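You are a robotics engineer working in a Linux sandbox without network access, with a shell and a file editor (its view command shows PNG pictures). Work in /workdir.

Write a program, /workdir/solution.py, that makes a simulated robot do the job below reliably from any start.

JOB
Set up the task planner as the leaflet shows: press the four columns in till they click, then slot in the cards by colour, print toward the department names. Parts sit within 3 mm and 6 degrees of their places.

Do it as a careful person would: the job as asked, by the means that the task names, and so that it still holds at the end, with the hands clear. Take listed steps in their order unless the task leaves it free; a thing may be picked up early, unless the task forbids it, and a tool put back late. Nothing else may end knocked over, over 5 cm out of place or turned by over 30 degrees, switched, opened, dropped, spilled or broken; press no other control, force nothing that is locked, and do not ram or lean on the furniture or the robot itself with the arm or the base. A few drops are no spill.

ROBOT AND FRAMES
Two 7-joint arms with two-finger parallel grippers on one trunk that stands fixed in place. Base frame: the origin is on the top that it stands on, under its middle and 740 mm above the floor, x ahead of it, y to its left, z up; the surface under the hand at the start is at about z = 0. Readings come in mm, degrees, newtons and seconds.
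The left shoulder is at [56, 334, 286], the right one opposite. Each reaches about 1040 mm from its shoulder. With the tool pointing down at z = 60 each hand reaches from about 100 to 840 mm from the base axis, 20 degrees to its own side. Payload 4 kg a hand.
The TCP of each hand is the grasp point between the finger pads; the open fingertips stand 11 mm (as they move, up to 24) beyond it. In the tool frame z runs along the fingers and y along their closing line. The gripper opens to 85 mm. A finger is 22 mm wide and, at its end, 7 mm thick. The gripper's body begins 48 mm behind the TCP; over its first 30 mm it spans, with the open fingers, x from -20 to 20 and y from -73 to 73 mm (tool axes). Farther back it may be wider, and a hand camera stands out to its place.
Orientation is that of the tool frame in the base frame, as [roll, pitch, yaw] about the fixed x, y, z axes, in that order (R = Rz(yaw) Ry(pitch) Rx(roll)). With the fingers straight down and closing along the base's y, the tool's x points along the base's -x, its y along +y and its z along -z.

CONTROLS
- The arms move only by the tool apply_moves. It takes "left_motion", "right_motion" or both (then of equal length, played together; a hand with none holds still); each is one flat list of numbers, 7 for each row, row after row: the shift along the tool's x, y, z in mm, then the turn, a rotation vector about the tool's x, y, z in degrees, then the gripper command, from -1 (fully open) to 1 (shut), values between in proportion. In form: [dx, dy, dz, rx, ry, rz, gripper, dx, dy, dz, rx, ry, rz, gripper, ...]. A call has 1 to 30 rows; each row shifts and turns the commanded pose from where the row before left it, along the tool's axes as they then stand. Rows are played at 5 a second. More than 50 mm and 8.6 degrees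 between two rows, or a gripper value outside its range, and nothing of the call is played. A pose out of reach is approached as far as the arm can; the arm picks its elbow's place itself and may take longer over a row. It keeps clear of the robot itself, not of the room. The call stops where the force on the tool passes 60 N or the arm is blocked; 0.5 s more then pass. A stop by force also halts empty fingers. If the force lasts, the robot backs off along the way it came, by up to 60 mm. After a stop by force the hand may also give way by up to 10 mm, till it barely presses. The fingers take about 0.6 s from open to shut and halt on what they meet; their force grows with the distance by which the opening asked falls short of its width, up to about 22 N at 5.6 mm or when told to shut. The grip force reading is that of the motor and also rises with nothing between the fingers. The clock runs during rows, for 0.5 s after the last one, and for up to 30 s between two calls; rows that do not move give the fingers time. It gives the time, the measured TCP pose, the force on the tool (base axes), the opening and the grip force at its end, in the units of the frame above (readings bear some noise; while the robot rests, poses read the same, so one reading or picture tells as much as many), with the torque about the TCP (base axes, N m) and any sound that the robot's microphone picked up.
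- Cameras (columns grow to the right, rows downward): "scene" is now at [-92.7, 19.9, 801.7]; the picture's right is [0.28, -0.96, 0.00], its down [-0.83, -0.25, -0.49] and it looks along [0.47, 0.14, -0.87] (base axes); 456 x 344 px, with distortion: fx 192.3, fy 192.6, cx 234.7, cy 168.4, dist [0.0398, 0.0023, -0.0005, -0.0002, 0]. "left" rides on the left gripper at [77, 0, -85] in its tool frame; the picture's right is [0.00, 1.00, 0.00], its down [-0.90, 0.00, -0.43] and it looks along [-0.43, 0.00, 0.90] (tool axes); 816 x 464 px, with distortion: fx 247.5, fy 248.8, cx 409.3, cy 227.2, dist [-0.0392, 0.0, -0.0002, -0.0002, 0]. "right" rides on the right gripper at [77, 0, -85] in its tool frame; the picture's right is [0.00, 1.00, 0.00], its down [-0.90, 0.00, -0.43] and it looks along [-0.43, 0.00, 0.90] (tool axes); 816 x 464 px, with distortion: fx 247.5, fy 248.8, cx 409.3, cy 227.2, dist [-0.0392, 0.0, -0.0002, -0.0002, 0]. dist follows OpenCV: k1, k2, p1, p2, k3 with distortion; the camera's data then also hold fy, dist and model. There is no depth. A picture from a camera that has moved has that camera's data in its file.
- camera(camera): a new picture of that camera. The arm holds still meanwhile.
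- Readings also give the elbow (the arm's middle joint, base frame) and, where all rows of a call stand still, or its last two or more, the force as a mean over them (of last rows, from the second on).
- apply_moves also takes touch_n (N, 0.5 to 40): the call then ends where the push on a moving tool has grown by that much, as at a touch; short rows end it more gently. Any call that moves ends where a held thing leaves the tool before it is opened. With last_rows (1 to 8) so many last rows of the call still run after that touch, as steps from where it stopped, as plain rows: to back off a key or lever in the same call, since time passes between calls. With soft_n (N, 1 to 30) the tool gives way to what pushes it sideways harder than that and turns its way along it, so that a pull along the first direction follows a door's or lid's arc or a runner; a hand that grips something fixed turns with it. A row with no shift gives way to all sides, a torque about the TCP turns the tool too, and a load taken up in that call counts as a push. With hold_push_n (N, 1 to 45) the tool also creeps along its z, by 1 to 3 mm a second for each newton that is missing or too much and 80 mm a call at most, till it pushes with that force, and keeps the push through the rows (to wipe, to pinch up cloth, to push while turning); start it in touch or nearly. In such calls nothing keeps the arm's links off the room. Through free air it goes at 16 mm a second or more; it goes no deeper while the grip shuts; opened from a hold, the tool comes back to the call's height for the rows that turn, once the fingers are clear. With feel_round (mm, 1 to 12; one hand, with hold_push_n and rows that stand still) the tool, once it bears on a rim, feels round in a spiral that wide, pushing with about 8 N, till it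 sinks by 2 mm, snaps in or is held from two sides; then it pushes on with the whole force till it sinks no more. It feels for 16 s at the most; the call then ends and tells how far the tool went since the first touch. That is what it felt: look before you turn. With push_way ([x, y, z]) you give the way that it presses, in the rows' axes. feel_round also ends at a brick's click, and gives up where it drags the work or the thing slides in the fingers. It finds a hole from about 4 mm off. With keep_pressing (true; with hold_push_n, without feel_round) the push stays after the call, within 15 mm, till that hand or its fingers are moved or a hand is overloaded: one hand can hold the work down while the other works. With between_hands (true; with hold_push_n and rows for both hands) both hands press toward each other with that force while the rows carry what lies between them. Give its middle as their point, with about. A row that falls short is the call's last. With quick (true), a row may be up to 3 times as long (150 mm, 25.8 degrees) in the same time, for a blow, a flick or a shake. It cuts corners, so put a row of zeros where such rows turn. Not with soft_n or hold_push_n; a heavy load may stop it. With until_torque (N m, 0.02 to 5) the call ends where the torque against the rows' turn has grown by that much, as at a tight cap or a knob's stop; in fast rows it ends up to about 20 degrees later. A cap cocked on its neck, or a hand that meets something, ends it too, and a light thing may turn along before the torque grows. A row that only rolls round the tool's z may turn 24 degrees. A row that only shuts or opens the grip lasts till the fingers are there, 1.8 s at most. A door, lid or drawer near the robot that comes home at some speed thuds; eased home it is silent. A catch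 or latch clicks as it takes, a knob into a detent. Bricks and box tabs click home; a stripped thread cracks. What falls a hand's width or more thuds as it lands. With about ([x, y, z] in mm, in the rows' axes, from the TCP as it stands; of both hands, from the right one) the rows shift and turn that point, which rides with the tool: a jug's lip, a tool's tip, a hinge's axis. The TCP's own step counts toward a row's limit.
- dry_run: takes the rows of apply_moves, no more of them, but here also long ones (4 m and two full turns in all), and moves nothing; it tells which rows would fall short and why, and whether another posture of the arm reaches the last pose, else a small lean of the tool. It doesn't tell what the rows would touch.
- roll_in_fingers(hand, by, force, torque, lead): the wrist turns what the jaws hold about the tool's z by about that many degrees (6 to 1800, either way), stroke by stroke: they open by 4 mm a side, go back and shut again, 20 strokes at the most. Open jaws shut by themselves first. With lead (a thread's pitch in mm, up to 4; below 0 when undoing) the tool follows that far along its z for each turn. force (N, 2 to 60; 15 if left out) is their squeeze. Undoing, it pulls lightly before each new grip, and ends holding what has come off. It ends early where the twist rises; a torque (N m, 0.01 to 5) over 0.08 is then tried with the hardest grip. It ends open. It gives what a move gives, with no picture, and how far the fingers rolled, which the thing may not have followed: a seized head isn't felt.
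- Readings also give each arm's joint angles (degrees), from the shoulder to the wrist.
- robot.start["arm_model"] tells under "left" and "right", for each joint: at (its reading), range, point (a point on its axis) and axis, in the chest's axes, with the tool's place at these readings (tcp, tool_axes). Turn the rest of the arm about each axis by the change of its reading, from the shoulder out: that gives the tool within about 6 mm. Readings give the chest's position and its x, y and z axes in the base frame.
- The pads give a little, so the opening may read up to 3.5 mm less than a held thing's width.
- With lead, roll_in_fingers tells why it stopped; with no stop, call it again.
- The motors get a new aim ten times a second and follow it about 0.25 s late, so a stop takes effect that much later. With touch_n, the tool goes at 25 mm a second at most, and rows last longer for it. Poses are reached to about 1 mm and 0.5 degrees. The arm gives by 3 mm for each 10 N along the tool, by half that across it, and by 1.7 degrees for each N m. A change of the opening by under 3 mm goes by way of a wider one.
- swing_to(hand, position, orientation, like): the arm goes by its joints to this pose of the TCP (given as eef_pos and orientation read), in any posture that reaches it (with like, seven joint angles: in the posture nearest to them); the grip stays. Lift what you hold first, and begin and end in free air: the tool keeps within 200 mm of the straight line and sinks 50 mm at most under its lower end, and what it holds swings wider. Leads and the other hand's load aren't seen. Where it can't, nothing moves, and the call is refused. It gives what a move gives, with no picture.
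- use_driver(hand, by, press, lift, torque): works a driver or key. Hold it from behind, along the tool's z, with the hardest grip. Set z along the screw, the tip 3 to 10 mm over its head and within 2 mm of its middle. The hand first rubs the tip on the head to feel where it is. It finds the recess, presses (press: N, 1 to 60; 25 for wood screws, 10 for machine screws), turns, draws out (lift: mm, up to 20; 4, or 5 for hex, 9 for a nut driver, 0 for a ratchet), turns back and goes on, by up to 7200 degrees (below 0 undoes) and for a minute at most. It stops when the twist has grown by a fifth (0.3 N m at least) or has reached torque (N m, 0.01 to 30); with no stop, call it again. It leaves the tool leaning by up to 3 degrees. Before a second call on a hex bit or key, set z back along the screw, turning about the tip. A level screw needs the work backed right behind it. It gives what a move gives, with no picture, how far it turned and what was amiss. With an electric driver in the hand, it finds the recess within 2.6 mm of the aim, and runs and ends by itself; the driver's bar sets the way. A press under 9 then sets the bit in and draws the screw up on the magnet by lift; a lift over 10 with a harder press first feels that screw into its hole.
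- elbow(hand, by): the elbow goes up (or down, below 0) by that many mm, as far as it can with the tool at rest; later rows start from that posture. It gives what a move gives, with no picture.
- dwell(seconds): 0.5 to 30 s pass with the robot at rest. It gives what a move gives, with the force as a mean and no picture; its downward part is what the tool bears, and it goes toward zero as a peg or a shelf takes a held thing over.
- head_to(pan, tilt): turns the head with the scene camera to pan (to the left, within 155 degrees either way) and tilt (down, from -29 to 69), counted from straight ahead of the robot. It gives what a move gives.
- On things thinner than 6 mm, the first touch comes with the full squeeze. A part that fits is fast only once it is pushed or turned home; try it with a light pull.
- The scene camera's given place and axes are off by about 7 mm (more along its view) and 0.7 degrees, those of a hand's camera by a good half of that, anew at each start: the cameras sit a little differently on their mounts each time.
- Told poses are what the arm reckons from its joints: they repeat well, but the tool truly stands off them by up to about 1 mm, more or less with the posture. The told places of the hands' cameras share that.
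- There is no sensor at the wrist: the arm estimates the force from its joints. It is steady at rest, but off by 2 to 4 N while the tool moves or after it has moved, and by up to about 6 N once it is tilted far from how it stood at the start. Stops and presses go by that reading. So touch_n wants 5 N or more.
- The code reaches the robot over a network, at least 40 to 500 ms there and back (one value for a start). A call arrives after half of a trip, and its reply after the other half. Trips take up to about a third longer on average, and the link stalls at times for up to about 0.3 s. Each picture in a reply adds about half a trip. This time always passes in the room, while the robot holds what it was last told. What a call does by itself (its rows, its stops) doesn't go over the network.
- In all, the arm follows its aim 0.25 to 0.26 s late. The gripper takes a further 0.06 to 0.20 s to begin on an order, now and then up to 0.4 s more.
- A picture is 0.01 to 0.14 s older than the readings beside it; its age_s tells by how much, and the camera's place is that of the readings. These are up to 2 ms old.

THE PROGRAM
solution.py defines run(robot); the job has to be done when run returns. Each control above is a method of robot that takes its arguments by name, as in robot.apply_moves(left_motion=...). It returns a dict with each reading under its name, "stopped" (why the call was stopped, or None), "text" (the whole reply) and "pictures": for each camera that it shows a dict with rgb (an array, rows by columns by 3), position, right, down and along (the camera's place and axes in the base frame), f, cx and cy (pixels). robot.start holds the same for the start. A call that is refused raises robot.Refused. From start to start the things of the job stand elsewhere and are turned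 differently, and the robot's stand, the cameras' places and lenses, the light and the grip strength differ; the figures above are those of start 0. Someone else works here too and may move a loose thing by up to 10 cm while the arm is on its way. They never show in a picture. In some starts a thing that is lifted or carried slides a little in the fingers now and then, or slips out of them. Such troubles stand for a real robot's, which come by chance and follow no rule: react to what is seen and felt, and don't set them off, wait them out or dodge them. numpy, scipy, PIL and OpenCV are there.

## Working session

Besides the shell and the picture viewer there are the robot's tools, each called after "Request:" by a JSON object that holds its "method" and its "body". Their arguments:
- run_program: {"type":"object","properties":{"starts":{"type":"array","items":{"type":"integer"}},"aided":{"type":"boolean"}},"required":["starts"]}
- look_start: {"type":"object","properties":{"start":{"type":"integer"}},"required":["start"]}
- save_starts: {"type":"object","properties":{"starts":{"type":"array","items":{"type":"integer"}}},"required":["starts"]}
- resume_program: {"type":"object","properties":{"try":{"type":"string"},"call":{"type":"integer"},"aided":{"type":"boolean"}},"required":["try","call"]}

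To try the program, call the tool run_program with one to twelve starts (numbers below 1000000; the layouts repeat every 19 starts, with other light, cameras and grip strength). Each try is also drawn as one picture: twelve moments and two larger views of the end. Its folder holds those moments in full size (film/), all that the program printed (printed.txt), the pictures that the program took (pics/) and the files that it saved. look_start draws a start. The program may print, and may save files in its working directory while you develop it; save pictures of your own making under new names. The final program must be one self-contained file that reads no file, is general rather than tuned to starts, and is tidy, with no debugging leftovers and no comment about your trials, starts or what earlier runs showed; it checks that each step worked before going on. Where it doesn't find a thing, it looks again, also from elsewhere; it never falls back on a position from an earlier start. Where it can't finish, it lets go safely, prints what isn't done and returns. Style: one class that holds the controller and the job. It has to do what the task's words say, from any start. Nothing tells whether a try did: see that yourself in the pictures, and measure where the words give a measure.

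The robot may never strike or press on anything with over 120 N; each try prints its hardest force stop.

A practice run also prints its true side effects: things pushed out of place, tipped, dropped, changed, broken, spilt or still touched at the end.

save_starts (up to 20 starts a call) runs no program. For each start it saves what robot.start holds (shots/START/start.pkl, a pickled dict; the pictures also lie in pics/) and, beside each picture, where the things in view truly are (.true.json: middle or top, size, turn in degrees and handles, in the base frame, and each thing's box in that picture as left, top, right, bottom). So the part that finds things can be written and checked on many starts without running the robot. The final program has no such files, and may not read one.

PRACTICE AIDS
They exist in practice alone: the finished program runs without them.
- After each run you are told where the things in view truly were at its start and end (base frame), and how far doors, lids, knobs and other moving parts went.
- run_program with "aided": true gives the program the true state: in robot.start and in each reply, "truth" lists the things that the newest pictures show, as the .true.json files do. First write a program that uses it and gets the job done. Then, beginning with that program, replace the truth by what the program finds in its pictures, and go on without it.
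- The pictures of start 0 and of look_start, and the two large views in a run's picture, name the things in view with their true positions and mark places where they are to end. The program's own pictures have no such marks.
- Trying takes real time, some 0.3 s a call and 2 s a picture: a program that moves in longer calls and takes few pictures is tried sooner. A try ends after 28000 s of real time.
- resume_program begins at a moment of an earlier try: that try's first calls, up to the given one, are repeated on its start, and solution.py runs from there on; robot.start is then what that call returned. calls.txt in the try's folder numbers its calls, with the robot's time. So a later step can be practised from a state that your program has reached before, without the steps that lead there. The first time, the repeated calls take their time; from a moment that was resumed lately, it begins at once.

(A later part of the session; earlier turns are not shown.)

```bash
cd /workdir; ls; ls runs | tail -5; wc -l src/*.py; cat src/a_head.py
```

```text
data
dev
e1.py
ed.py
lg.sh
mk.sh
mont.py
o.png
o1.txt
o2.txt
pics
runs
shots
sm.sh
solution.py
src
src_v14
src_v16
start0
t1.py
t10.py
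t11.py
t12.py
t13.py
t14.py
t15.py
t16.py
t2.py
t20.py
t21.py
t22.py
t23.py
t24.py
t25.py
t26.py
t27.py
t28.py
t29.py
t3.py
t30.py
t31.py
t32.py
t33.py
t34.py
t35.py
t36.py
t37.py
t38.py
t39.py
t4.py
t40.py
t41.py
t42.py
t43.py
t44.py
t45.py
t46.py
t47.py
t48.py
t5.py
t6.py
t7.py
t8.py
t9.py
up.py
v
017_start21
017_start22
017_start24
017_start33
017_start36
  321 src/a_head.py
  379 src/b_see.py
  196 src/c_move.py
  355 src/d_job.py
   78 src/z_dev.py
 1329 total
"""Set up the task planner: click the columns into the base, then slot in the cards.

The left arm does the work and finds everything with its own camera. Lengths are in mm and
angles in degrees. A pose is a 4 x 4 matrix; a box is [x0, x1, y0, y1, z0, z1].

Frames of the things:
  base     on the table under the middle of the pockets, x along the names, y away from them
  column   in the middle of its foot, y toward the high end
  card     in the middle of its top edge, print toward -y
  leaflet  in the middle of its lower edge, y up the sheet, z out of the printed side
"""
from collections import Counter
from functools import cache
from itertools import product
from types import SimpleNamespace as Record

import cv2
import numpy as np
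from numpy.linalg import inv, norm
from scipy.optimize import linear_sum_assignment
from scipy.spatial.transform import Rotation

X, Y, Z = np.eye(3)

POCKETS = (np.arange(4) - 1.5) * 72
POCKET_FLOOR = 8
POCKET_DEPTH = 8
SLOTS = (np.arange(4) - 1.5) * 29
TREADS = 42 + 14 * np.arange(4)
CARD_LENGTH = 58
CARD_HEAD = 23.5
CARD_TOP_IN_RACK = 65

BASE_BOXES = [[-147.4, 147.4, -92.8, 65.7, 0, 7.8], [-144.3, 144.3, -64.1, -59.5, 0, 15.5],
              [-144.3, 144.3, 59.5, 64.1, 0, 15.5], [-144.3, -137.4, -59.5, 59.5, 0, 16],
              [137.4, 144.3, -59.5, 59.5, 0, 16]]
COLUMN_BOXES = [[-28, 28, y - 14.5, 58, 0, z] for y, z in zip(SLOTS, TREADS)]
CARD_BOXES = [[-x, x, -1, 1, -z, 0] for x, z in ((25, CARD_HEAD), (20, 54), (17.3, CARD_LENGTH))]
RACK_BOX = [-36, 36, -17, 17, -CARD_TOP_IN_RACK, -24]
LEAFLET_BOX = [-212, 212, 0, 310, -140, 0]
MAST_BOXES = [[-50, 50, -50, 50, 0, 110], [-120, 25, -30, 30, 110, 800]]

# What the flat things look like, as patches (x0, x1, y0, y1, brightness) painted in turn.
NAMES = ((-116, -100), (-50, -22), (9, 63), (81, 135))
BASE_PRINT = [(-160, 160, -105, 80, 1), (-147, 147, -93, 66, 0.3), (-144, 144, -90, -66, 1.1)]
NAME_PRINT = [(-159, 159, -103, -60, 1), (-147, 147, -93, -50, 0.3), (-144, 144, -90, -66, 1.1),
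              *((*span, -84, -72, 0.65) for span in NAMES)]
LEAFLET_PRINT = [(-208, 208, 30, 306, 1), *((*patch, 0.4) for patch in (
    (-203, 9, 283, 302), (102, 195, 132, 143), (-202, -193, 254, 276), (-100, -88, 254, 276),
    (1, 13, 254, 276), (101, 114, 254, 276), (-201, -189, 122, 143), (-100, -88, 122, 143),
    (-193, -113, 188, 210), (-88, -10, 178, 222), (16, 89, 210, 228), (115, 187, 208, 225),
    (-189, -114, 70, 88), (-88, -15, 63, 85), (13, 90, 60, 100), (105, 194, 50, 96)))]

# Where the leaflet's picture of the finished planner shows the card of each pocket and row.
LEAFLET_CARDS = np.array([[(18.8 + 19.8 * pocket + 1.65 * row, 77.5 - 2.15 * pocket + 8.2 * row, 0)
                           for row in range(4)] for pocket in range(4)])

# Each colour in the plane of log(red / green), log(blue / green): its least strength, its hue,
# and the inward normals of the borders that part it from the other colours.
COLOURS = {'red': (0.27, -10, (45,)), 'yellow': (0.42, -100, (-15, -135)),
           'green': (0.19, -135, (-175, -70)), 'blue': (0.13, 155, (120,))}

TRAVEL_HEIGHT = 135
CARD_GRIP = 18.5

# Shifts along the base's x and y at which a part is offered in turn till it goes in.
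COLUMN_NUDGES = [(0, 0), (0, 0), (0, 1.2), (0, -1.2), (1, 0), (-1, 0), (0, 2.4), (0, -2.4)]
CARD_NUDGES = [(0, 0), (2, 0), (-2, 0), (0, 1.2), (0, -1.2),
               (0, 0), (4, 0), (-4, 0), (6, 0), (-6, 0)]


# -------------------------------------------------------------------- geometry

def pose(place=(0, 0, 0), turn=(0, 0, 0)):
    """Pose from a place and turns about the fixed x, y and z axes."""
    matrix = np.eye(4)
    matrix[:3, :3] = Rotation.from_euler('xyz', turn, degrees=True).as_matrix()
    matrix[:3, 3] = place
    return matrix


def pointing_down(place, heading, tilt=0):
    """Tool pose with the camera facing the heading and the fingers tilted toward it."""
    return pose(place, (0, 180 - tilt, heading))


def raised(frame, height):
    return pose(height * Z) @ frame


def carry(frame, points):
    return np.asarray(points, float) @ frame[:3, :3].T + frame[:3, 3]


def direction(angle):
    return np.array([np.cos(np.radians(angle)), np.sin(np.radians(angle)), 0])


def bearing(vector):
    return np.degrees(np.arctan2(vector[1], vector[0]))


def turn_between(first, second):
    return Rotation.from_matrix(first[:3, :3].T @ second[:3, :3]).as_rotvec(degrees=True)


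def distance(first, second):
    return norm(first[:3, 3] - second[:3, 3])


def grown(boxes, margin):
    return np.asarray(boxes, float) + np.array([-margin, margin] * 3)


def shifted(boxes, shift):
    return (np.asarray(boxes, float) + np.repeat(shift, 2)).tolist()


def lowest(bodies):
    """Height of the lowest corner of some bodies, each a pose with its boxes."""
    return min((np.reshape(boxes, (-1, 3, 2)) * frame[2, :3, None]).min(2).sum(1).min()
               + frame[2, 3] for frame, boxes in bodies)


def gap(frame_a, boxes_a, frame_b, boxes_b):
    """Lower bound of the distance between two sets of boxes, below 0 where they overlap."""
    frame = inv(frame_a) @ frame_b
    turn = frame[:3, :3]
    axes = np.vstack([np.eye(3), turn.T, np.cross(np.eye(3)[:, None], turn.T).reshape(9, 3)])
    axes = axes[norm(axes, axis=1) > 1e-3]
    axes /= norm(axes, axis=1, keepdims=True)
    a, b = np.reshape(boxes_a, (-1, 3, 2)), np.reshape(boxes_b, (-1, 3, 2))
    apart = abs((a.mean(2)[:, None] - carry(frame, b.mean(2))) @ axes.T)
    sizes = (np.ptp(a, axis=2) @ abs(axes).T)[:, None] + np.ptp(b, axis=2) @ abs(axes @ turn).T
    return (apart - sizes / 2).max(2).min()


def blocked(eye, points, boxes):
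    """Tell for each point whether one of the boxes lies between it and the eye."""
    rays = np.where(points == eye, 1e-9, points - eye)
    low, high = (np.reshape(boxes, (-1, 1, 3, 2)).transpose(3, 0, 1, 2) - eye) / rays
    enter, leave = np.minimum(low, high).max(2), np.maximum(low, high).min(2)
    return ((enter < leave) & (leave > 0) & (enter < 1)).any(0)


def solve(errors, guess, spread, scale):
    """Robust least squares for values that are expected within their spread of zero."""
    prior = 1 / np.square(spread)
    for _ in range(4):
        error = errors(guess)
        slope = np.array([errors(guess + step) - error for step in np.eye(len(guess)) / 1e3]) * 1e3
        weighted = slope / (1 + (error / scale) ** 2)
        guess = guess - np.linalg.solve(weighted @ slope.T + np.diag(prior),
                                        weighted @ error + prior * guess)
    return guess


# -------------------------------------------------------------------- images

def sample(image, pixels):
    spots = pixels.clip(-9, 9999).astype(np.float32).reshape(len(pixels), -1, 2)
    values = cv2.remap(image, spots, None, cv2.INTER_CUBIC)
    return values.reshape(pixels.shape[:-1] + image.shape[2:])


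def strength(chroma, colour):
    _, hue, borders = COLOURS[colour]
    return np.min([chroma @ direction(hue)[:2],
                   *(3 * chroma @ direction(border)[:2] for border in borders)], axis=0)


def tint(chroma, colour):
    """Above 0 where the chroma counts as the colour."""
    return strength(chroma, colour) - COLOURS[colour][0]


def brightness(view, colour, pixels):
    """Brightness of a view at some pixels, or else of one colour in it."""
    grey = sample(view.grey, pixels)
    if colour == 'grey':
        return grey
    return 90 * strength(sample(view.chroma, pixels), colour).clip(0) * grey / view.white


def painted(patches, cell):
    """Image of a pattern of patches, of which the first is the background."""
    x0, x1, y0, y1, background = patches[0]
    xs, ys = np.arange(x0, x1, cell), np.arange(y0, y1, cell)[:, None]
    image = np.full((ys.size, xs.size), background, np.float32)
    for left, right, low, high, value in patches[1:]:
        cover = ((np.minimum(xs - left, right - xs) / cell + 0.5).clip(0, 1)
                 * (np.minimum(ys - low, high - ys) / cell + 0.5).clip(0, 1))
        image += cover * (value - image)
    return image


# -------------------------------------------------------------------- shapes

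CAMERA_MOUNT = pose((77, 0, -84.4), (-25.5, 0, 90))


def fingertip(opening):
    return 24 - 13 * (max(opening, 0) / 85) ** 2.5


def hand_boxes(opening):
    """Hull of the hand in the tool frame: wrist, body and camera first, then the fingers."""
    half, tip = opening / 2, fingertip(opening)
    link, body = min(half + 46, 74), max(half + 32, 68)
    boxes = [[-55, 55, -50, 50, -330, -150], [-40, 40, -63, 63, -150, -76],
             [-60, 105, -49, 49, -126, -73], [-21, 21, -body, body, -95, tip - 71],
             [-21, 21, -link, link, tip - 71, tip - 57], [-20, 20, -half, half, tip - 57, tip - 48]]
    for side, (x, thickness, top, end) in product(
            (-1, 1), ((15, 32, 57, 42), (11.5, 12.3, 42, 6), (11, 7, 6, 0))):
        boxes.append([-x, x, *sorted((side * half, side * (half + thickness))),
                      tip - top, tip - end])
    return boxes


def edge(start, end, count, bright=0, facing=0, outline=0):
    """Points along an edge, each with its direction, brighter side and side it shows from.

    An edge with outline 1 or -1 counts only where the background lies on its bright or dark side.
    """
    along = np.subtract(end, start) / norm(np.subtract(end, start))
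    traits = np.r_[along, np.zeros(3) + bright, np.zeros(3) + facing, outline]
    return np.c_[np.linspace(start, end, count + 2)[1:-1], np.tile(traits, (count, 1))]


def base_edges():
    edges = [edge((-144.2, -90, 9.5), (144.2, -90, 9.5), 50, Y),
             edge((-144.2, -65.6, 9.5), (144.2, -65.6, 9.5), 50, -Y),
             edge((-144.3, -64.1, 15.5), (144.3, -64.1, 15.5), 40, -Y, Y),
             edge((-144.3, 64.1, 15.5), (144.3, 64.1, 15.5), 50, Y, -Y, 1),
             edge((-147.4, -92.8, 9.9), (147.4, -92.8, 9.9), 40, -Y, Y, 1),
             edge((-147.4, 65.7, 9.9), (147.4, 65.7, 9.9), 40, Y, -Y, 1)]
    for s in (-1, 1):
        edges += [edge((s * 144.2, -90, 9.5), (s * 144.2, -65.6, 9.5), 8, -s * X),
                  edge((s * 144.3, -59.5, 16), (s * 144.3, 59.5, 16), 25, s * X, -s * X, 1),
                  edge((s * 147.4, -92.8, 9.9), (s * 147.4, 65.7, 9.9), 30, s * X, -s * X, 1)]
        for middle in POCKETS:
            x, y = middle + s * 29.35, s * 59.5
            edges += [edge((x, -59.5, 16), (x, 59.5, 16), 20, s * X, -s * X),
                      edge((middle - 29.35, y, 15.5), (middle + 29.35, y, 15.5), 10, s * Y, -s * Y)]
    return np.vstack(edges)


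def column_edges():
    edges = [edge((-28, 58, TREADS[3]), (28, 58, TREADS[3]), 12, -Y, Y)]
    for y, z in zip(SLOTS, TREADS):
        edges.append(edge((-28, y - 14.5, z), (28, y - 14.5, z), 12, Y, -Y))
        for s in (-1, 1):
            side = (s * 28, y - 14.5, z), (s * 28, y + 14.5, z)
            edges += [edge(*side, 6, -s * X, s * X), edge(*side, 6, 0, -s * X),
                      edge((-20, y + s * 1.85, z - 0.7), (20, y + s * 1.85, z - 0.7), 12, s * Y),
                      edge((s * 20.7, y - 0.3, z - 0.7), (s * 20.7, y + 0.3, z - 0.7), 2, s * X)]
    for s in (-1, 1):
        edges += [edge((s * 28, -58, 0), (s * 28, 58, 0), 12, 0, s * X),
                  edge((-28, s * 58, 0), (28, s * 58, 0), 8, 0, s * Y)]
    return np.vstack(edges)


def held_column_edges():
    """The edges of a column with its upright corners, which tell how it hangs in the hand."""
    return np.vstack([column_edges(), *(
        edge((s * 28, y, 0), (s * 28, y, z), z // 4, 0, -s * X)
        for s in (-1, 1) for y, z in ((-58, TREADS[0]), (58, TREADS[3])))])


def card_edges():
    edges = []
    for s in (-1, 1):
        edges += [edge((-24, s, 0), (24, s, 0), 12, -s * Y - Z, 0, -1),
                  edge((s * 25, -0.3, 0), (s * 25, 0.3, 0), 2, -s * X - Z, 0, -1),
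                  *(edge((s * 25, t, 0), (s * 25, t, -19), 6, -s * X - t * Y, 0, -1)
                    for t in (-1, 1))]
    return np.vstack(edges)


def held_card_edges():
    """The two faces of a card as the hand that holds it sees them, end on."""
    return np.vstack([edge((s * x, t, -top), (s * x, t, -end), count, -t * Y)
                      for x, top, end, count in ((25, 8, CARD_HEAD, 6), (20, 38, 54, 4))
                      for s, t in product((-1, 1), repeat=2)])


def card_at(frame, colour):
    return Record(pose=frame, colour=colour, boxes=CARD_BOXES, edges=card_edges(), width=2)


def askew_card(seat, colour, side):
    """A card that has dropped into a slot with only one corner."""
    card = card_at(seat @ pose((7 * side, 0, -11), (0, 42 * side, 0)) @ pose(CARD_LENGTH / 2 * Z),
                   colour)
    card.edges = np.vstack([card.edges, *(
        edge((s * 20, t, -28), (s * 20, t, -54), 6, -s * X - t * Y, 0, -1)
        for s, t in product((-1, 1), repeat=2))])
    return card


def column_grasps():
    """Ways to hold a column across its width, as (awkwardness, tool pose in its frame)."""
    spots = ((9, 44, 0), (13, 51, 3), (28, 56, 6), (-14, 36, 9), (13, 56, 10), (43, 64, 12))
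    return [(abs(tilt) / 4 + cost + (heading < 0) * 3,
             pointing_down((0, y, z), heading, tilt) @ pose(-fingertip(56) * Z))
            for (y, z, cost), heading, tilt in product(spots, (90, -90), range(-50, 51, 5))]


def card_grasps():
    """Ways to hold a card by its head, with the lowest corner of the fingers CARD_GRIP down."""
    return [(abs(tilt) / 4,
             pointing_down((11 * abs(direction(tilt)[1]) - CARD_GRIP) * Z, heading, tilt)
             @ pose(-fingertip(2) * Z)) for heading, tilt in product((0, 180), range(-50, 51, 5))]


def column_seat(pocket):
    return pose((POCKETS[pocket], 0, POCKET_FLOOR))


def card_seat(pocket, row):
    return column_seat(pocket) @ pose((0, SLOTS[row], TREADS[row] + CARD_HEAD))
```

```bash
cd /workdir; cat src/b_see.py
```

```text
class PlannerJob:
    """Controller of the left arm, and the job that it does."""

    def __init__(self, robot):
        self.robot = robot
        self.reading = robot.start
        self.mount = CAMERA_MOUNT
        self.offsets = []
        self.aim = self.tool()
        self.opening = 85
        self.load = None
        self.clicks = 0

        arm = robot.start['arm_model']['left']
        points = np.array(arm['point']) @ robot.start['chest axes'] + robot.start['chest position']
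        self.shoulder = np.r_[points[0, :2], points[1, 2]]
        self.links = norm(np.diff([*points[1::2], self.aim[:3, 3]], axis=0), axis=1)
        self.limits = np.array(arm['range'])[:, 1]
        self.fixtures = [Record(pose=pose(), boxes=MAST_BOXES), *(
            Record(pose=pose(self.shoulder, (0, 0, angle)), boxes=[[-48, 48, -20, 20, -300, 50]])
            for angle in (0, 45, 90, 135))]

        self.planner = None
        self.leaflet = None
        self.columns = []
        self.cards = []
        self.rack = []
        self.front = np.zeros(3)
        self.pattern = {}
        self.filled = []
        self.slotted = []
        self.not_home = []

    def things(self):
        """Everything whose place is known and that is not in the hand."""
        found = [self.planner, self.leaflet, *self.columns, *self.cards, *self.rack, *self.fixtures]
        lifted = self.load and self.load.thing
        return [thing for thing in found if thing and thing is not lifted]

    def open_slots(self):
        """The slots that still want a card, from the top row down."""
        return sorted(set(self.pattern) - set(self.slotted), key=lambda slot: (-slot[1], slot[0]))

    # ---------------------------------------------------------------- pictures

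    def look(self):
        """Take a picture; return it undistorted, as brightness and white-balanced chroma."""
        picture = self.robot.camera(camera='left')['pictures']['left']
        lens = np.array([[picture['f'], 0, picture['cx']], [0, picture['fy'], picture['cy']], Z])
        height, width = picture['rgb'].shape[:2]
        source = cv2.initUndistortRectifyMap(lens, np.array(picture['dist']), None, lens,
                                             (width, height), cv2.CV_32FC2)[0]
        rgb = cv2.remap(picture['rgb'].astype(np.float32), source, None, cv2.INTER_CUBIC)
        rgb = cv2.GaussianBlur(rgb, (0, 0), 0.6).clip(0) + 4
        grey, chroma = rgb.mean(2), np.log(rgb[..., ::2] / rgb[..., 1:2])
        neutral = (grey >= np.percentile(grey, 60)) & (abs(chroma).max(2) < 0.25)
        chroma -= np.median(chroma[neutral], axis=0)

        columns, rows = np.meshgrid(np.arange(1.5, width, 4), np.arange(1.5, height, 4))
        rays = np.c_[columns.flat, rows.flat, np.ones(rows.size)] @ inv(lens).T
        fingers = grown(hand_boxes(self.reading['left_opening'])[3:], 3)
        covered = blocked(self.mount[:3, 3], carry(self.mount, 300 * rays), fingers)
        inside = np.uint8(((source > 3) & (source < (width - 4, height - 4))).all(2))
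        free = inside * cv2.resize(np.uint8(~covered).reshape(rows.shape), (width, height))

        camera = pose(picture['position'])
        camera[:3, :3] = Rotation.from_matrix(
            np.c_[picture['right'], picture['down'], picture['along']]).as_matrix()
        tool = camera @ inv(CAMERA_MOUNT)
        before = self.offset()
        self.offsets.append(tool[:3, 3] - self.reading['left_eef_pos'])
        self.aim = pose(self.offset() - before) @ self.aim
        return Record(grey=grey, chroma=chroma, white=np.median(grey[neutral]), inside=inside,
                      free=free, lens=lens, tool=tool,
                      hand=Record(pose=tool, boxes=grown(fingers, 0.8)))

    def eye(self, view, frame):
        return (inv(frame) @ view.tool @ self.mount)[:3, 3]

    def projection(self, view, frame):
        return view.lens @ (inv(view.tool @ self.mount) @ frame)[:3]

    def pixels(self, view, frame, points):
        scaled = carry(self.projection(view, frame), points)
        return scaled[..., :2] / np.maximum(scaled[..., 2:], 1e-3)

    def visible(self, view, thing, points):
        seen = sample(view.inside, self.pixels(view, thing.pose, points)) > 0
        others = [other for other in self.things() + [self.load] if other and other is not thing]
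        for other in [thing, view.hand, *others]:
            seen &= ~blocked(self.eye(view, other.pose),
                             carry(inv(other.pose) @ thing.pose, points), grown(other.boxes, -0.8))
        return seen

    def rectify(self, view, image, frame, area, cell):
        """Lay an image on the xy plane of a frame; return it and how well each cell is seen."""
        xs, ys = np.arange(*area[:2], cell), np.arange(*area[2:], cell)[:, None]
        plane = self.projection(view, frame)[:, [0, 1, 3]]
        warp = plane @ [[cell, 0, area[0]], [0, cell, area[2]], Z]
        flat, free = (cv2.warpPerspective(layer, warp, (xs.size, ys.size),
                                          flags=cv2.WARP_INVERSE_MAP | cv2.INTER_LINEAR)
                      for layer in (image, view.free))
        ahead = plane[2, 0] * xs + plane[2, 1] * ys + plane[2, 2] > 0
        x, y, z = self.eye(view, frame)
        steep = max(z, 0) ** 2 / ((xs - x) ** 2 + (ys - y) ** 2 + z ** 2)
        return flat, free * ahead * steep ** 3

    def find_print(self, views, frames, patches, reach, cell):
        """Find a pattern of patches in the plane of one of the frames; return score and pose."""
        template, (x0, x1, y0, y1, _) = painted(patches, cell), patches[0]
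        images = [cv2.GaussianBlur(view.grey, (0, 0), cell / 3) for view in views]
        area = (x0 - reach[0], x1 + reach[0], y0 - reach[1], y1 + reach[1])
        best = (-1, None)
        for frame in frames:
            flats, weights = map(np.array, zip(*(self.rectify(view, image, frame, area, cell)
                                                 for view, image in zip(views, images))))
            usual = (flats * weights).sum() / (weights.sum() + 1e-9)
            mosaic = ((flats * weights).sum(0) + 1e-3 * usual) / (weights.sum(0) + 1e-3)
            mosaic[::2, ::2] += 10  # a fine grain, so that blank areas match nothing
            scores = cv2.matchTemplate(mosaic.astype(np.float32), template, cv2.TM_CCOEFF_NORMED)
            _, score, _, spot = cv2.minMaxLoc(scores)
            if score > best[0]:
                best = score, frame @ pose([*(np.multiply(spot, cell) - reach), 0])
        return best

    def shown_edges(self, view, thing):
        """Return place, direction and brighter side of the edge points that a view can show."""
        points, along, bright, facing, outline = np.split(thing.edges, [3, 6, 9, 12], axis=1)
        eye = self.eye(view, thing.pose)
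        shows = ((eye - points) * facing).sum(1) > 0.12 * norm(eye - points, axis=1)
        shows |= ~facing.any(1)
        beyond = eye + 3 * (points + 0.5 * outline * bright + 0.05 * Z - eye)
        shows &= ~(outline.any(1) & blocked(eye, beyond, thing.boxes))
        shows &= self.visible(view, thing, points)
        return points[shows], along[shows], bright[shows]

    def match_edges(self, view, thing, reach):
        """Look for the edges of a thing within reach pixels of where they are expected."""
        points, along, bright = self.shown_edges(view, thing)
        spots = self.pixels(view, thing.pose, points)
        if not len(spots):
            return Record(view=view, points=points, spots=spots, normals=spots, tried=0)
        tangents, brighter = (self.pixels(view, thing.pose, points + way) - spots
                              for way in (along, bright))
        tangents /= norm(tangents, axis=1, keepdims=True) + 1e-9
        normals = tangents[:, ::-1] * (-1, 1)
        signs = np.sign((brighter * normals).sum(1, keepdims=True))
        steps = np.arange(-reach - 1, reach + 1.1, 0.5)
        lines = spots[:, None] + steps[:, None] * normals[:, None]
        profile = np.mean([brightness(view, thing.colour, lines + side * tangents[:, None])
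                           for side in (-1.5, -0.5, 0.5, 1.5)], axis=0)
        slope = profile[:, 2:] - profile[:, :-2]
        slope = np.where(bright.any(1, keepdims=True), slope * signs, abs(slope))
        before, here, after, steps = slope[:, :-2], slope[:, 1:-1], slope[:, 2:], steps[2:-2]
        merit = here * ((here > before) & (here >= after)) * (1 - 0.5 * (steps / reach) ** 2)
        found = merit.max(1) > 1.5
        peak = np.flatnonzero(found), merit.argmax(1)[found]
        places = steps[peak[1]] + 0.25 * (before - after)[peak] / (before - 2 * here + after)[peak]
        return Record(view=view, points=points[found], tried=len(points),
                      spots=spots[found] + places[:, None] * normals[found],
                      normals=normals[found] * np.minimum(here[peak] / 8, 1)[:, None])

    def misfit(self, matches, frame):
        return np.concatenate([((self.pixels(match.view, frame, match.points) - match.spots)
                                * match.normals).sum(1) for match in matches])

    def fit(self, thing, views, spread, reaches=(4, 3, 2, 1.5), slack=0.6):
        """Move a thing onto its edges in the views; return the share within slack pixels."""
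        start, change = thing.pose, np.zeros(6)
        for reach in reaches:
            matches = [self.match_edges(view, thing, reach) for view in views]
            change = solve(lambda x: self.misfit(matches, start @ pose(x[:3], x[3:])),
                           change, spread, max(0.3, reach / 6))
            thing.pose = start @ pose(change[:3], change[3:])
        agreeing = (abs(self.misfit(matches, thing.pose)) < slack).sum()
        return agreeing / max(sum(match.tried for match in matches), min(len(thing.edges) / 8, 60))

    # ---------------------------------------------------------------- finding things

    def find_base(self, views):
        """Find the base by its name strip: anywhere at first, later near its last place."""
        if self.filled:
            frame, reach, turns = raised(self.planner.pose, 10), 150, range(-45, 46, 3)
        else:
            x, y = np.mean([view.tool[:2, 3] for view in views], axis=0)
            frames = [pose((x, y, 10), (0, 0, yaw)) for yaw in range(0, 360, 10)]
            _, frame = self.find_print(views, frames, BASE_PRINT, (600, 600), 6)
            reach, turns = 21, [*range(-8, 9, 2), *range(172, 189, 2)]
        score, frame = self.find_print(views, [frame @ pose(turn=(0, 0, yaw)) for yaw in turns],
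                                       NAME_PRINT, (reach, reach), 3)
        if score < 0.55:
            return False
        if not self.planner:
            self.planner = Record(boxes=list(BASE_BOXES), edges=base_edges(), colour='grey')
        self.planner.pose = raised(frame, -10)
        nearest = min(views, key=lambda view: distance(view.tool, frame))
        return self.fit(self.planner, [nearest], (8, 8, 2, 0.2, 0.2, 3), (8, 5, 3, 2)) > 0.6

    def calibrate(self, views):
        """Find how the camera truly sits on the hand from views of the base from all sides."""
        base, start, matches = self.planner, self.planner.pose, []
        for view in views:
            base.pose = start
            if self.fit(base, [view], (8, 8, 5, 0.5, 0.5, 2), (12, 8, 5, 3, 2)) > 0.5:
                matches.append(self.match_edges(view, base, 2))
        if len(matches) < 4:
            return False

        def errors(x):
            self.mount = CAMERA_MOUNT @ pose(x[:3], x[3:6])
            base.pose = pose((*start[:2, 3] + x[6:8], 0), (0, 0, bearing(start[:, 0]) + x[8]))
            return self.misfit(matches, base.pose)

        values = np.zeros(9)
        for scale in (10, 2, 0.5, 0.3):
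            values = solve(errors, values, (4, 4, 4, 0.5, 0.5, 0.5, 20, 20, 10), scale)
            errors(values)
            if scale < 1:
                matches = [self.match_edges(match.view, base, 1.5) for match in matches]
        return self.fit(base, views, (1, 1, 0.1, 0.01, 0.01, 0.5), (1.5,)) > 0.6

    def find_leaflet(self, views):
        """Find the leaning leaflet by the layout of its pictures."""
        sheet = pose(turn=(60, 0, -90))
        stands = [pose((x, self.planner.pose[1, 3], 0), (0, 0, yaw))
                  for x, yaw in product(range(340, 680, 20), range(-30, 31, 6))]
        views = sorted(views, key=lambda view: distance(view.tool, self.planner.pose))[:4]
        for reach, cell in ((320, 8), (20, 4), (8, 2)):
            score, frame = self.find_print(views, [stand @ sheet for stand in stands],
                                           LEAFLET_PRINT, (reach, 0), cell)
            stands = [frame @ inv(sheet) @ pose((0.75 * cell * x, 0, 0), (0, 0, 0.25 * cell * yaw))
                      for x, yaw in product(range(-2, 3), repeat=2)]
        if score > 0.4:
            self.leaflet = Record(pose=frame, boxes=[LEAFLET_BOX])
        return score > 0.4

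    def read_leaflet(self, view):
        """Read the colour for each slot from the picture of the finished planner."""
        readings = []
        for x, y in product(range(-8, 9), repeat=2):
            points = LEAFLET_CARDS[:, :, None] + [(x + side, y, 0) for side in (-4, -2, 0, 2, 4)]
            chroma = sample(view.chroma, self.pixels(view, self.leaflet.pose, points))
            readings.append(np.dstack([tint(chroma, colour).clip(-0.1, 0.1).mean(2)
                                       for colour in COLOURS]))
        tints = max(readings, key=lambda reading: reading.max(2).sum())
        self.pattern = {slot: list(COLOURS)[tints[slot].argmax()]
                        for slot in np.ndindex(4, 4) if tints[slot].max() > -0.02}

    def spot_cards(self, views):
        """Return the upright cards that show as a coloured line at two heights in the rack."""
        area, cell, cards = (70, 700, -500, 900), 1.25, []
        votes, total = Counter(), 0.02
        for view in views:
            (low, seen_low), (high, seen_high) = (
                self.rectify(view, view.chroma, pose((CARD_TOP_IN_RACK - depth) * Z), area, cell)
                for depth in (12, 3))
            weight = np.minimum(seen_low, seen_high)
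            total += weight
            for colour in COLOURS:
                votes[colour] += weight * (tint(low, colour) > 0) * (tint(high, colour) > 0)
        for colour in COLOURS:
            lines = cv2.dilate(np.uint8(votes[colour] > 0.5 * total), np.ones((3, 3)))
            for contour in cv2.findContours(lines, cv2.RETR_EXTERNAL, cv2.CHAIN_APPROX_SIMPLE)[0]:
                middle, (length, width), yaw = cv2.minAreaRect(contour)
                if length < width:
                    length, width, yaw = width, length, yaw + 90
                if 34 < length * cell < 62 and width * cell < 16:
                    place = *(np.multiply(middle, cell) + area[::2]), CARD_TOP_IN_RACK
                    cards.append(card_at(pose(place, (0, 0, yaw)), colour))
        return [card for card in cards if all(
            gap(card.pose, CARD_BOXES, other.pose, other.boxes) > 3
            for other in (self.planner, self.leaflet))]

    def ink(self, card, views, side):
        """Tell how strongly the brightness varies along the middle of one face of a card."""
        xs = np.arange(-20, 20.1)
        points = np.array([[(x, side, z) for x in xs] for z in (-14, -11.5, -9)])
        amounts, weights = [], []
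        for view in views:
            eye = self.eye(view, card.pose)
            slant = side * eye[1] / norm(eye)
            if slant > 0.25 and self.visible(view, card, points[0]).all():
                lines = np.log(sample(view.grey, self.pixels(view, card.pose, points)).clip(1)).T
                amounts.append((lines - np.vander(xs, 3) @ np.polyfit(xs, lines, 2)).std())
                weights.append((slant / norm(eye)) ** 2)
        return np.average(amounts, weights=weights) if amounts else np.nan

    def fit_askew(self, card, views):
        """Fit a card that is guessed to be askew; its share counts less than an upright one's."""
        return self.fit(card, views, (4, 3, 4, 6, 6, 3), (8, 5, 3, 2, 1.5), slack=1) - 0.25

    def find_cards(self, views):
        """Find the cards in the rack, upright or askew, and the side on which each is printed."""
        self.cards = self.spot_cards(views)
        fits = [(self.fit(card, views, (4, 4, 0.5, 0.1, 0.1, 4), slack=1), card)
                for card in self.cards]
        for place, side in product(self.rack, (-1, 1)):
            card = askew_card(place.pose, place.colour, side)
            fits.append((self.fit_askew(card, views), card))
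        self.cards = []
        for share, card in sorted(fits, key=lambda fit: -fit[0]):
            if share > 0.35 and all(gap(card.pose, CARD_BOXES[1], other.pose, CARD_BOXES[1]) > 2
                                    for other in self.cards):
                self.cards.append(card)
        fronts = [np.nan_to_num(self.ink(card, views, 1) - self.ink(card, views, -1))
                  * card.pose[:3, 1] for card in self.cards]
        if self.pattern and self.cards:
            self.front = (self.front + np.mean(fronts, axis=0)) / 2
        for card, front in zip(self.cards, fronts):
            if (front + self.front) @ card.pose[:3, 1] > 0:
                card.pose = card.pose @ pose(turn=(0, 0, 180))
            known = any(distance(card.pose, place.pose) < 12 for place in self.rack)
            if card.pose[2, 2] > 0.99 and not known:
                self.rack.append(Record(pose=card.pose, colour=card.colour, boxes=[RACK_BOX]))

    def find_rack(self, views):
        self.find_cards(views)
        return len(self.cards) > 5

    def dark_lines(self, view):
        """Return the ends of the thin dark lines in a view, as rays from the camera."""
        around = cv2.morphologyEx(view.grey, cv2.MORPH_CLOSE,
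                                  cv2.getStructuringElement(cv2.MORPH_ELLIPSE, (11, 11)))
        darkness, ends = (around - view.grey) / (around + 6) * view.free, []
        for level in (0.2, 0.35):
            for contour in cv2.findContours(np.uint8(darkness > level), cv2.RETR_LIST,
                                            cv2.CHAIN_APPROX_NONE)[0]:
                if 20 < len(contour) < 260:
                    points = contour[:, 0] - contour.mean((0, 1))
                    _, extent, (along, _) = np.linalg.svd(points, full_matrices=False)
                    if extent[0] > 3.5 * extent[1]:
                        ends.append([(*contour.mean((0, 1)) + along * reach, 1)
                                     for reach in np.sort(points @ along)[[0, -1]]])
        return np.reshape(ends, (-1, 2, 3)) @ inv(self.projection(view, pose())[:, :3]).T

    def slot_contrast(self, view, frame):
        """Tell how dark the four slots of a column at a frame look; NaN for hidden ones."""
        points = np.array([[[(x, y + side, z) for side in (-6, -2.4, -1.2, 0, 1.2, 2.4, 6)]
                            for x in (-16, -8, 0, 8, 16)] for y, z in zip(SLOTS, TREADS)])
        spots, eye = self.pixels(view, frame, points), self.eye(view, frame)
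        grey = sample(view.grey, spots).mean(1)
        tread = grey[:, [0, -1]].min(1)
        corners, sight = points[:, ::4, ::6].reshape(-1, 3), eye - points[:, 2, 3]
        seen = sample(view.free, spots[:, ::4, ::6]).all((1, 2))
        seen &= ~blocked(eye, corners + 0.2 * Z, COLUMN_BOXES).reshape(4, 4).any(1)
        seen &= sight[:, 2] > 0.6 * norm(sight, axis=1)
        return np.where(seen, (tread - grey[:, 1:-1].min(1)) / (abs(tread) + 6), np.nan)

    def spot_columns(self, view):
        """Yield the poses at which a dark line of a view could be one of a column's four slots."""
        eye, rays = self.eye(view, pose()), self.dark_lines(view)
        rays = rays[(rays[..., 2] < -0.4).all(1)]
        for (y, z), flip in product(zip(SLOTS, TREADS), (0, 180)):
            for first, last in eye + rays * (z + 4 - eye[2]) / rays[..., 2:]:
                if abs(norm(last - first) - 41) < 8:
                    slot = pose((first + last) / 2, (0, 0, bearing(last - first) + flip))
                    contrast = self.slot_contrast(view, slot @ pose((0, -y, -z)))
                    if (contrast > 0.15).sum() >= 3 and not (contrast < 0.05).any():
                        yield slot @ pose((0, -y, -z))

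    def find_columns(self, views):
        """Find the loose columns; tell whether they make four with those in the base."""
        self.columns, guesses = [], []
        for view in views:
            for frame in self.spot_columns(view):
                contrast = np.array([self.slot_contrast(other, frame) for other in views])
                guesses.append((np.nansum(contrast.clip(0, 0.3) - 0.1), frame, view))
        for _, frame, view in sorted(guesses, key=lambda guess: -guess[0]):
            if all(gap(frame, COLUMN_BOXES, other.pose, other.boxes) > -6
                   for other in self.things()):
                column = Record(pose=frame, colour='grey', boxes=COLUMN_BOXES,
                                edges=column_edges(), width=56)
                near = sorted(views, key=lambda other: norm(self.eye(other, frame)))[:3]
                self.fit(column, near, (6, 6, 3, 2, 2, 4), (5, 3, 2, 1.5))
                if self.fit(column, [view], (2, 2, 1, 1, 1, 1)) > 0.75:
                    self.columns.append(column)
        return len(self.columns) + len(self.filled) == 4
```

```bash
cd /workdir; cat src/c_move.py
```

```text
    # ---------------------------------------------------------------- the arm and its way

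    def offset(self):
        """Mean shift from the told place of the tool to the place that its camera tells."""
        return np.mean(self.offsets, axis=0) if self.offsets else np.zeros(3)

    def tool(self):
        return pose(self.reading['left_eef_pos'] + self.offset(), self.reading['left_orientation'])

    def joints(self):
        return np.array(self.reading['left_joint angles'])

    def tool_at(self, joints):
        """Tool pose for joint angles, by an arm model without the small sideways offsets."""
        upper = Rotation.from_euler('ZYZ', joints[:3] * (-1, 1, 1), degrees=True)
        lower = upper * Rotation.from_euler('y', joints[3], degrees=True)
        hand = lower * Rotation.from_euler('ZYZ', joints[4:] + (0, 0, 180), degrees=True)
        frame = pose(self.shoulder + self.links @ [link.apply(Z) for link in (upper, lower, hand)])
        frame[:3, :3] = hand.as_matrix()
        return frame

    def posture(self, frame):
        """Return the easiest joint angles for a tool pose and their strain, infinite if none do."""
        upper, lower, hand = self.links
        x, y, z = wrist = frame[:3, 3] - hand * frame[:3, 2] - self.shoulder
        cosine = (wrist @ wrist - upper ** 2 - lower ** 2) / (2 * upper * lower)
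        bend, swivel = np.arccos(cosine.clip(-1, 1)), np.radians(np.arange(-80, 81, 5))
        out, side = lower * np.sin(bend) * np.array([np.cos(swivel), np.sin(swivel)])
        reach = np.sqrt((x ** 2 + y ** 2 - side ** 2).clip(0))
        arm = np.c_[np.arctan2(y, x) - np.arctan2(side, reach),
                    np.arctan2(reach, z) - np.arctan2(out, upper + lower * np.cos(bend)), swivel]
        elbow = Rotation.from_euler('ZYZ', arm) * Rotation.from_euler('y', bend)
        rest = (elbow.inv() * Rotation.from_matrix(frame[:3, :3] * (-1, -1, 1))).as_euler('ZYZ')
        joints = np.degrees(np.c_[arm * (-1, 1, 1), np.full(len(arm), bend), rest])
        spare = self.limits - abs(joints)
        strain = (abs(joints[:, 2] + 10) / 20 + (50 - spare[:, 6]).clip(0) / 7
                  + (8 - spare[:, 3]).clip(0) + (20 - spare[:, 5]).clip(0) / 3)
        strain[(spare < (25, 5, 5, 1.5, 15, 5, 15)).any(1) | (reach < 40) | (bend < 0.5)] = np.inf
        return joints[strain.argmin()], strain.min()

    def bodies(self, frame):
        """Poses and boxes of the hand and what it holds, with the tool at a frame."""
        hand = frame, hand_boxes(self.reading['left_opening'])
        return [hand, (frame @ self.load.in_hand, self.load.boxes)] if self.load else [hand]

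    def clearance(self, bodies):
        """Least distance from the bodies to the table and to the known things."""
        gaps = [lowest(bodies)]
        for thing, (frame, boxes) in product(self.things(), bodies):
            if distance(frame, thing.pose) < np.abs(thing.boxes).max() * 1.5 + 200:
                gaps.append(gap(frame, boxes, thing.pose, thing.boxes))
        return min(gaps)

    def note(self, reading):
        """Keep the readings of a call, count the catches that hold, and notice a lost load."""
        self.reading = reading
        heard = str(reading.get('heard'))
        self.clicks += heard.count('snap') - heard.count('pop')
        if self.load and reading['left_opening'] < 0.85 * self.load.width - 0.7:
            self.load = None

    def move(self, goal, step=40, rest=0, touch=None):
        """Move straight to a pose in rows of step mm; tell whether nothing stopped the hand."""
        start = self.aim
        shift, turn = goal[:3, 3] - start[:3, 3], turn_between(start, goal)
        count = int(np.ceil(max(1, norm(shift) / step, norm(turn) / min(8, step))))
        grip = 1 - self.opening / 42.5
        rows = [[*Rotation.from_rotvec(-turn * row / count, degrees=True).apply(
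            shift @ start[:3, :3] / count), *turn / count, grip] for row in range(count)]
        rows += [[0] * 6 + [grip]] * rest
        guard = {'touch_n': touch} if touch else {}
        for first in range(0, len(rows), 30):
            self.note(self.robot.apply_moves(
                left_motion=np.ravel(rows[first:first + 30]).tolist(), **guard))
            if self.reading['stopped']:
                self.aim = self.tool()
                if "row's line" in self.reading['text']:  # the robot's aim has stayed on the way
                    share = (self.aim[:3, 3] - start[:3, 3]) @ shift / (shift @ shift + 1e-9)
                    self.aim = pose(share * shift) @ start
                return False
        self.aim = goal
        return distance(self.tool(), goal) < 5

    def settle(self, goal):
        """Move to a pose slowly and take out what the arm stays short of it."""
        self.move(goal, step=8, rest=2)
        if 0.5 < distance(self.tool(), goal) < 5:
            self.aim = pose(self.tool()[:3, 3] - goal[:3, 3]) @ goal
            self.move(goal, rest=1)

    def set_fingers(self, opening):
        self.opening = opening
        self.move(self.aim, rest=3)

    def perch(self, frame, height):
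        """Return the pose above a frame at which the hand and its load are at least height up."""
        return raised(frame, max(0, height - lowest(self.bodies(frame))))

    def rise(self, height=TRAVEL_HEIGHT):
        self.move(self.perch(self.aim, height), step=25)

    def can_swing(self, first, last):
        """Tell whether the way by the joints between two postures stays high and clear."""
        error = self.aim[:3, 3] - self.tool_at(self.joints())[:3, 3]
        frames = [pose((1 - share) * error) @ self.tool_at(first + share * (last - first))
                  for share in np.linspace(0, 1, 25)]
        floor = min(frames[0][2, 3], frames[-1][2, 3]) - 28
        return (all(frame[2, 3] > floor for frame in frames)
                and all(lowest(self.bodies(frame)) > TRAVEL_HEIGHT - 8 for frame in frames)
                and all(self.clearance(self.bodies(frame)) > 12 for frame in frames[1:]))

    def swing_hand(self, hand, frame, joints):
        angles = Rotation.from_matrix(frame[:3, :3]).as_euler('xyz', degrees=True)
        try:
            self.note(self.robot.swing_to(hand=hand, position=frame[:3, 3].tolist(),
                                          orientation=angles.tolist(), like=joints.tolist()))
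        except self.robot.Refused:
            return False
        return not self.reading['stopped']

    def swing(self, goal):
        """Go to a pose by the joints, if need be by way of an upright posture of the arm."""
        now, (target, strain) = self.joints(), self.posture(goal)
        if np.isinf(strain):
            return False
        azimuth, *_, roll = (now + target) / 2
        ways = [[(self.tool_at(via), via)] for via in (
            np.array([azimuth, upper, 0, elbow, 0, 180 - upper - elbow, roll])
            for upper, elbow in ((0, 115), (10, 105), (-5, 105), (5, 90)))]
        for way in [[], *ways]:
            postures = [now, *(joints for _, joints in way), target]
            if all(map(self.can_swing, postures, postures[1:])):
                for frame, joints in [*way, (goal, target)]:
                    if not self.swing_hand('left', pose(-self.offset()) @ frame, joints):
                        self.aim = self.tool()
                        return False
                self.aim = goal
                return True
        return False

    def travel(self, goal):
        """Bring the hand to a pose over the top of the work; tell whether it got there."""
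        if norm((goal - self.aim)[:2, 3]) < 12 and norm(turn_between(self.aim, goal)) < 10:
            return self.move(goal, step=20, rest=1)
        for extra, least in ((0, 0), (35, 0), (35, 260), (90, 260), (160, 300)):
            ends = []
            for frame in (self.aim, goal):
                high = self.perch(frame, TRAVEL_HEIGHT + extra)
                outward = high[:3, 3] - self.shoulder
                away = max(0, least - norm(outward[:2])) * direction(bearing(outward))
                ends.append([high, pose(away) @ high])
            leaving, (above, arriving) = ends
            for frame in leaving:
                if distance(frame, self.aim) > 1:
                    self.move(frame, step=25)
            if self.swing(arriving):
                return ((distance(above, self.aim) < 1 or self.move(above, step=25))
                        and self.move(goal, step=25, rest=1))
        return False

    def look_at(self, target, heading, lean=12, away=350):
        """Look at a point with the camera leaning off the vertical; return the views obtained."""
        down, ahead, _ = direction(lean)
        for turn, farther in product((0, 25, -25, 50, -50), (0, 40, 90)):
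            eye = target - (away + farther) * (ahead * direction(heading + turn) - down * Z)
            frame = pointing_down(eye, heading + turn, lean - 12) @ pose(-CAMERA_MOUNT[:3, 3])
            bodies = self.bodies(frame)
            if (self.posture(frame)[1] < 12 and self.clearance(bodies) > 25
                    and lowest(bodies) > TRAVEL_HEIGHT - 10 and self.travel(frame)):
                return [self.look()]
        return []

    def search(self, find, views, middle, what):
        """Try find on the views, adding views from ever farther round a point till it succeeds."""
        views = list(views)
        for count in range(14):
            if views and find(views):
                return
            angle = 137.5 * count
            target = middle * (1, 1, 0) + 60 * count ** 0.5 * direction(angle)
            views += self.look_at(target, angle + 180)
        raise RuntimeError(f'{what} not found')

    def park(self):
        """Draw both hands back from the leaflet and put the right one out of the way."""
        hand = pose(self.reading['right_eef_pos'], self.reading['right_orientation'])
        shoulder = self.shoulder * (1, -1, 0)
        for angle in (bearing(hand[:3, 3] - shoulder), -55):
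            turn = angle - bearing(hand[:3, 3] - shoulder)
            goal = pose(turn=(0, 0, turn)) @ hand
            goal[:3, 3] = shoulder + 310 * direction(angle) + 380 * Z
            self.swing_hand('right', goal, self.reading['right_joint angles'] + turn * np.eye(7)[0])
            hand = pose(self.reading['right_eef_pos'], self.reading['right_orientation'])
        self.fixtures.append(Record(pose=hand, boxes=hand_boxes(85)))
        self.move(pose((340 - self.aim[0, 3], 0, max(0, 290 - self.aim[2, 3]))) @ self.aim)
```

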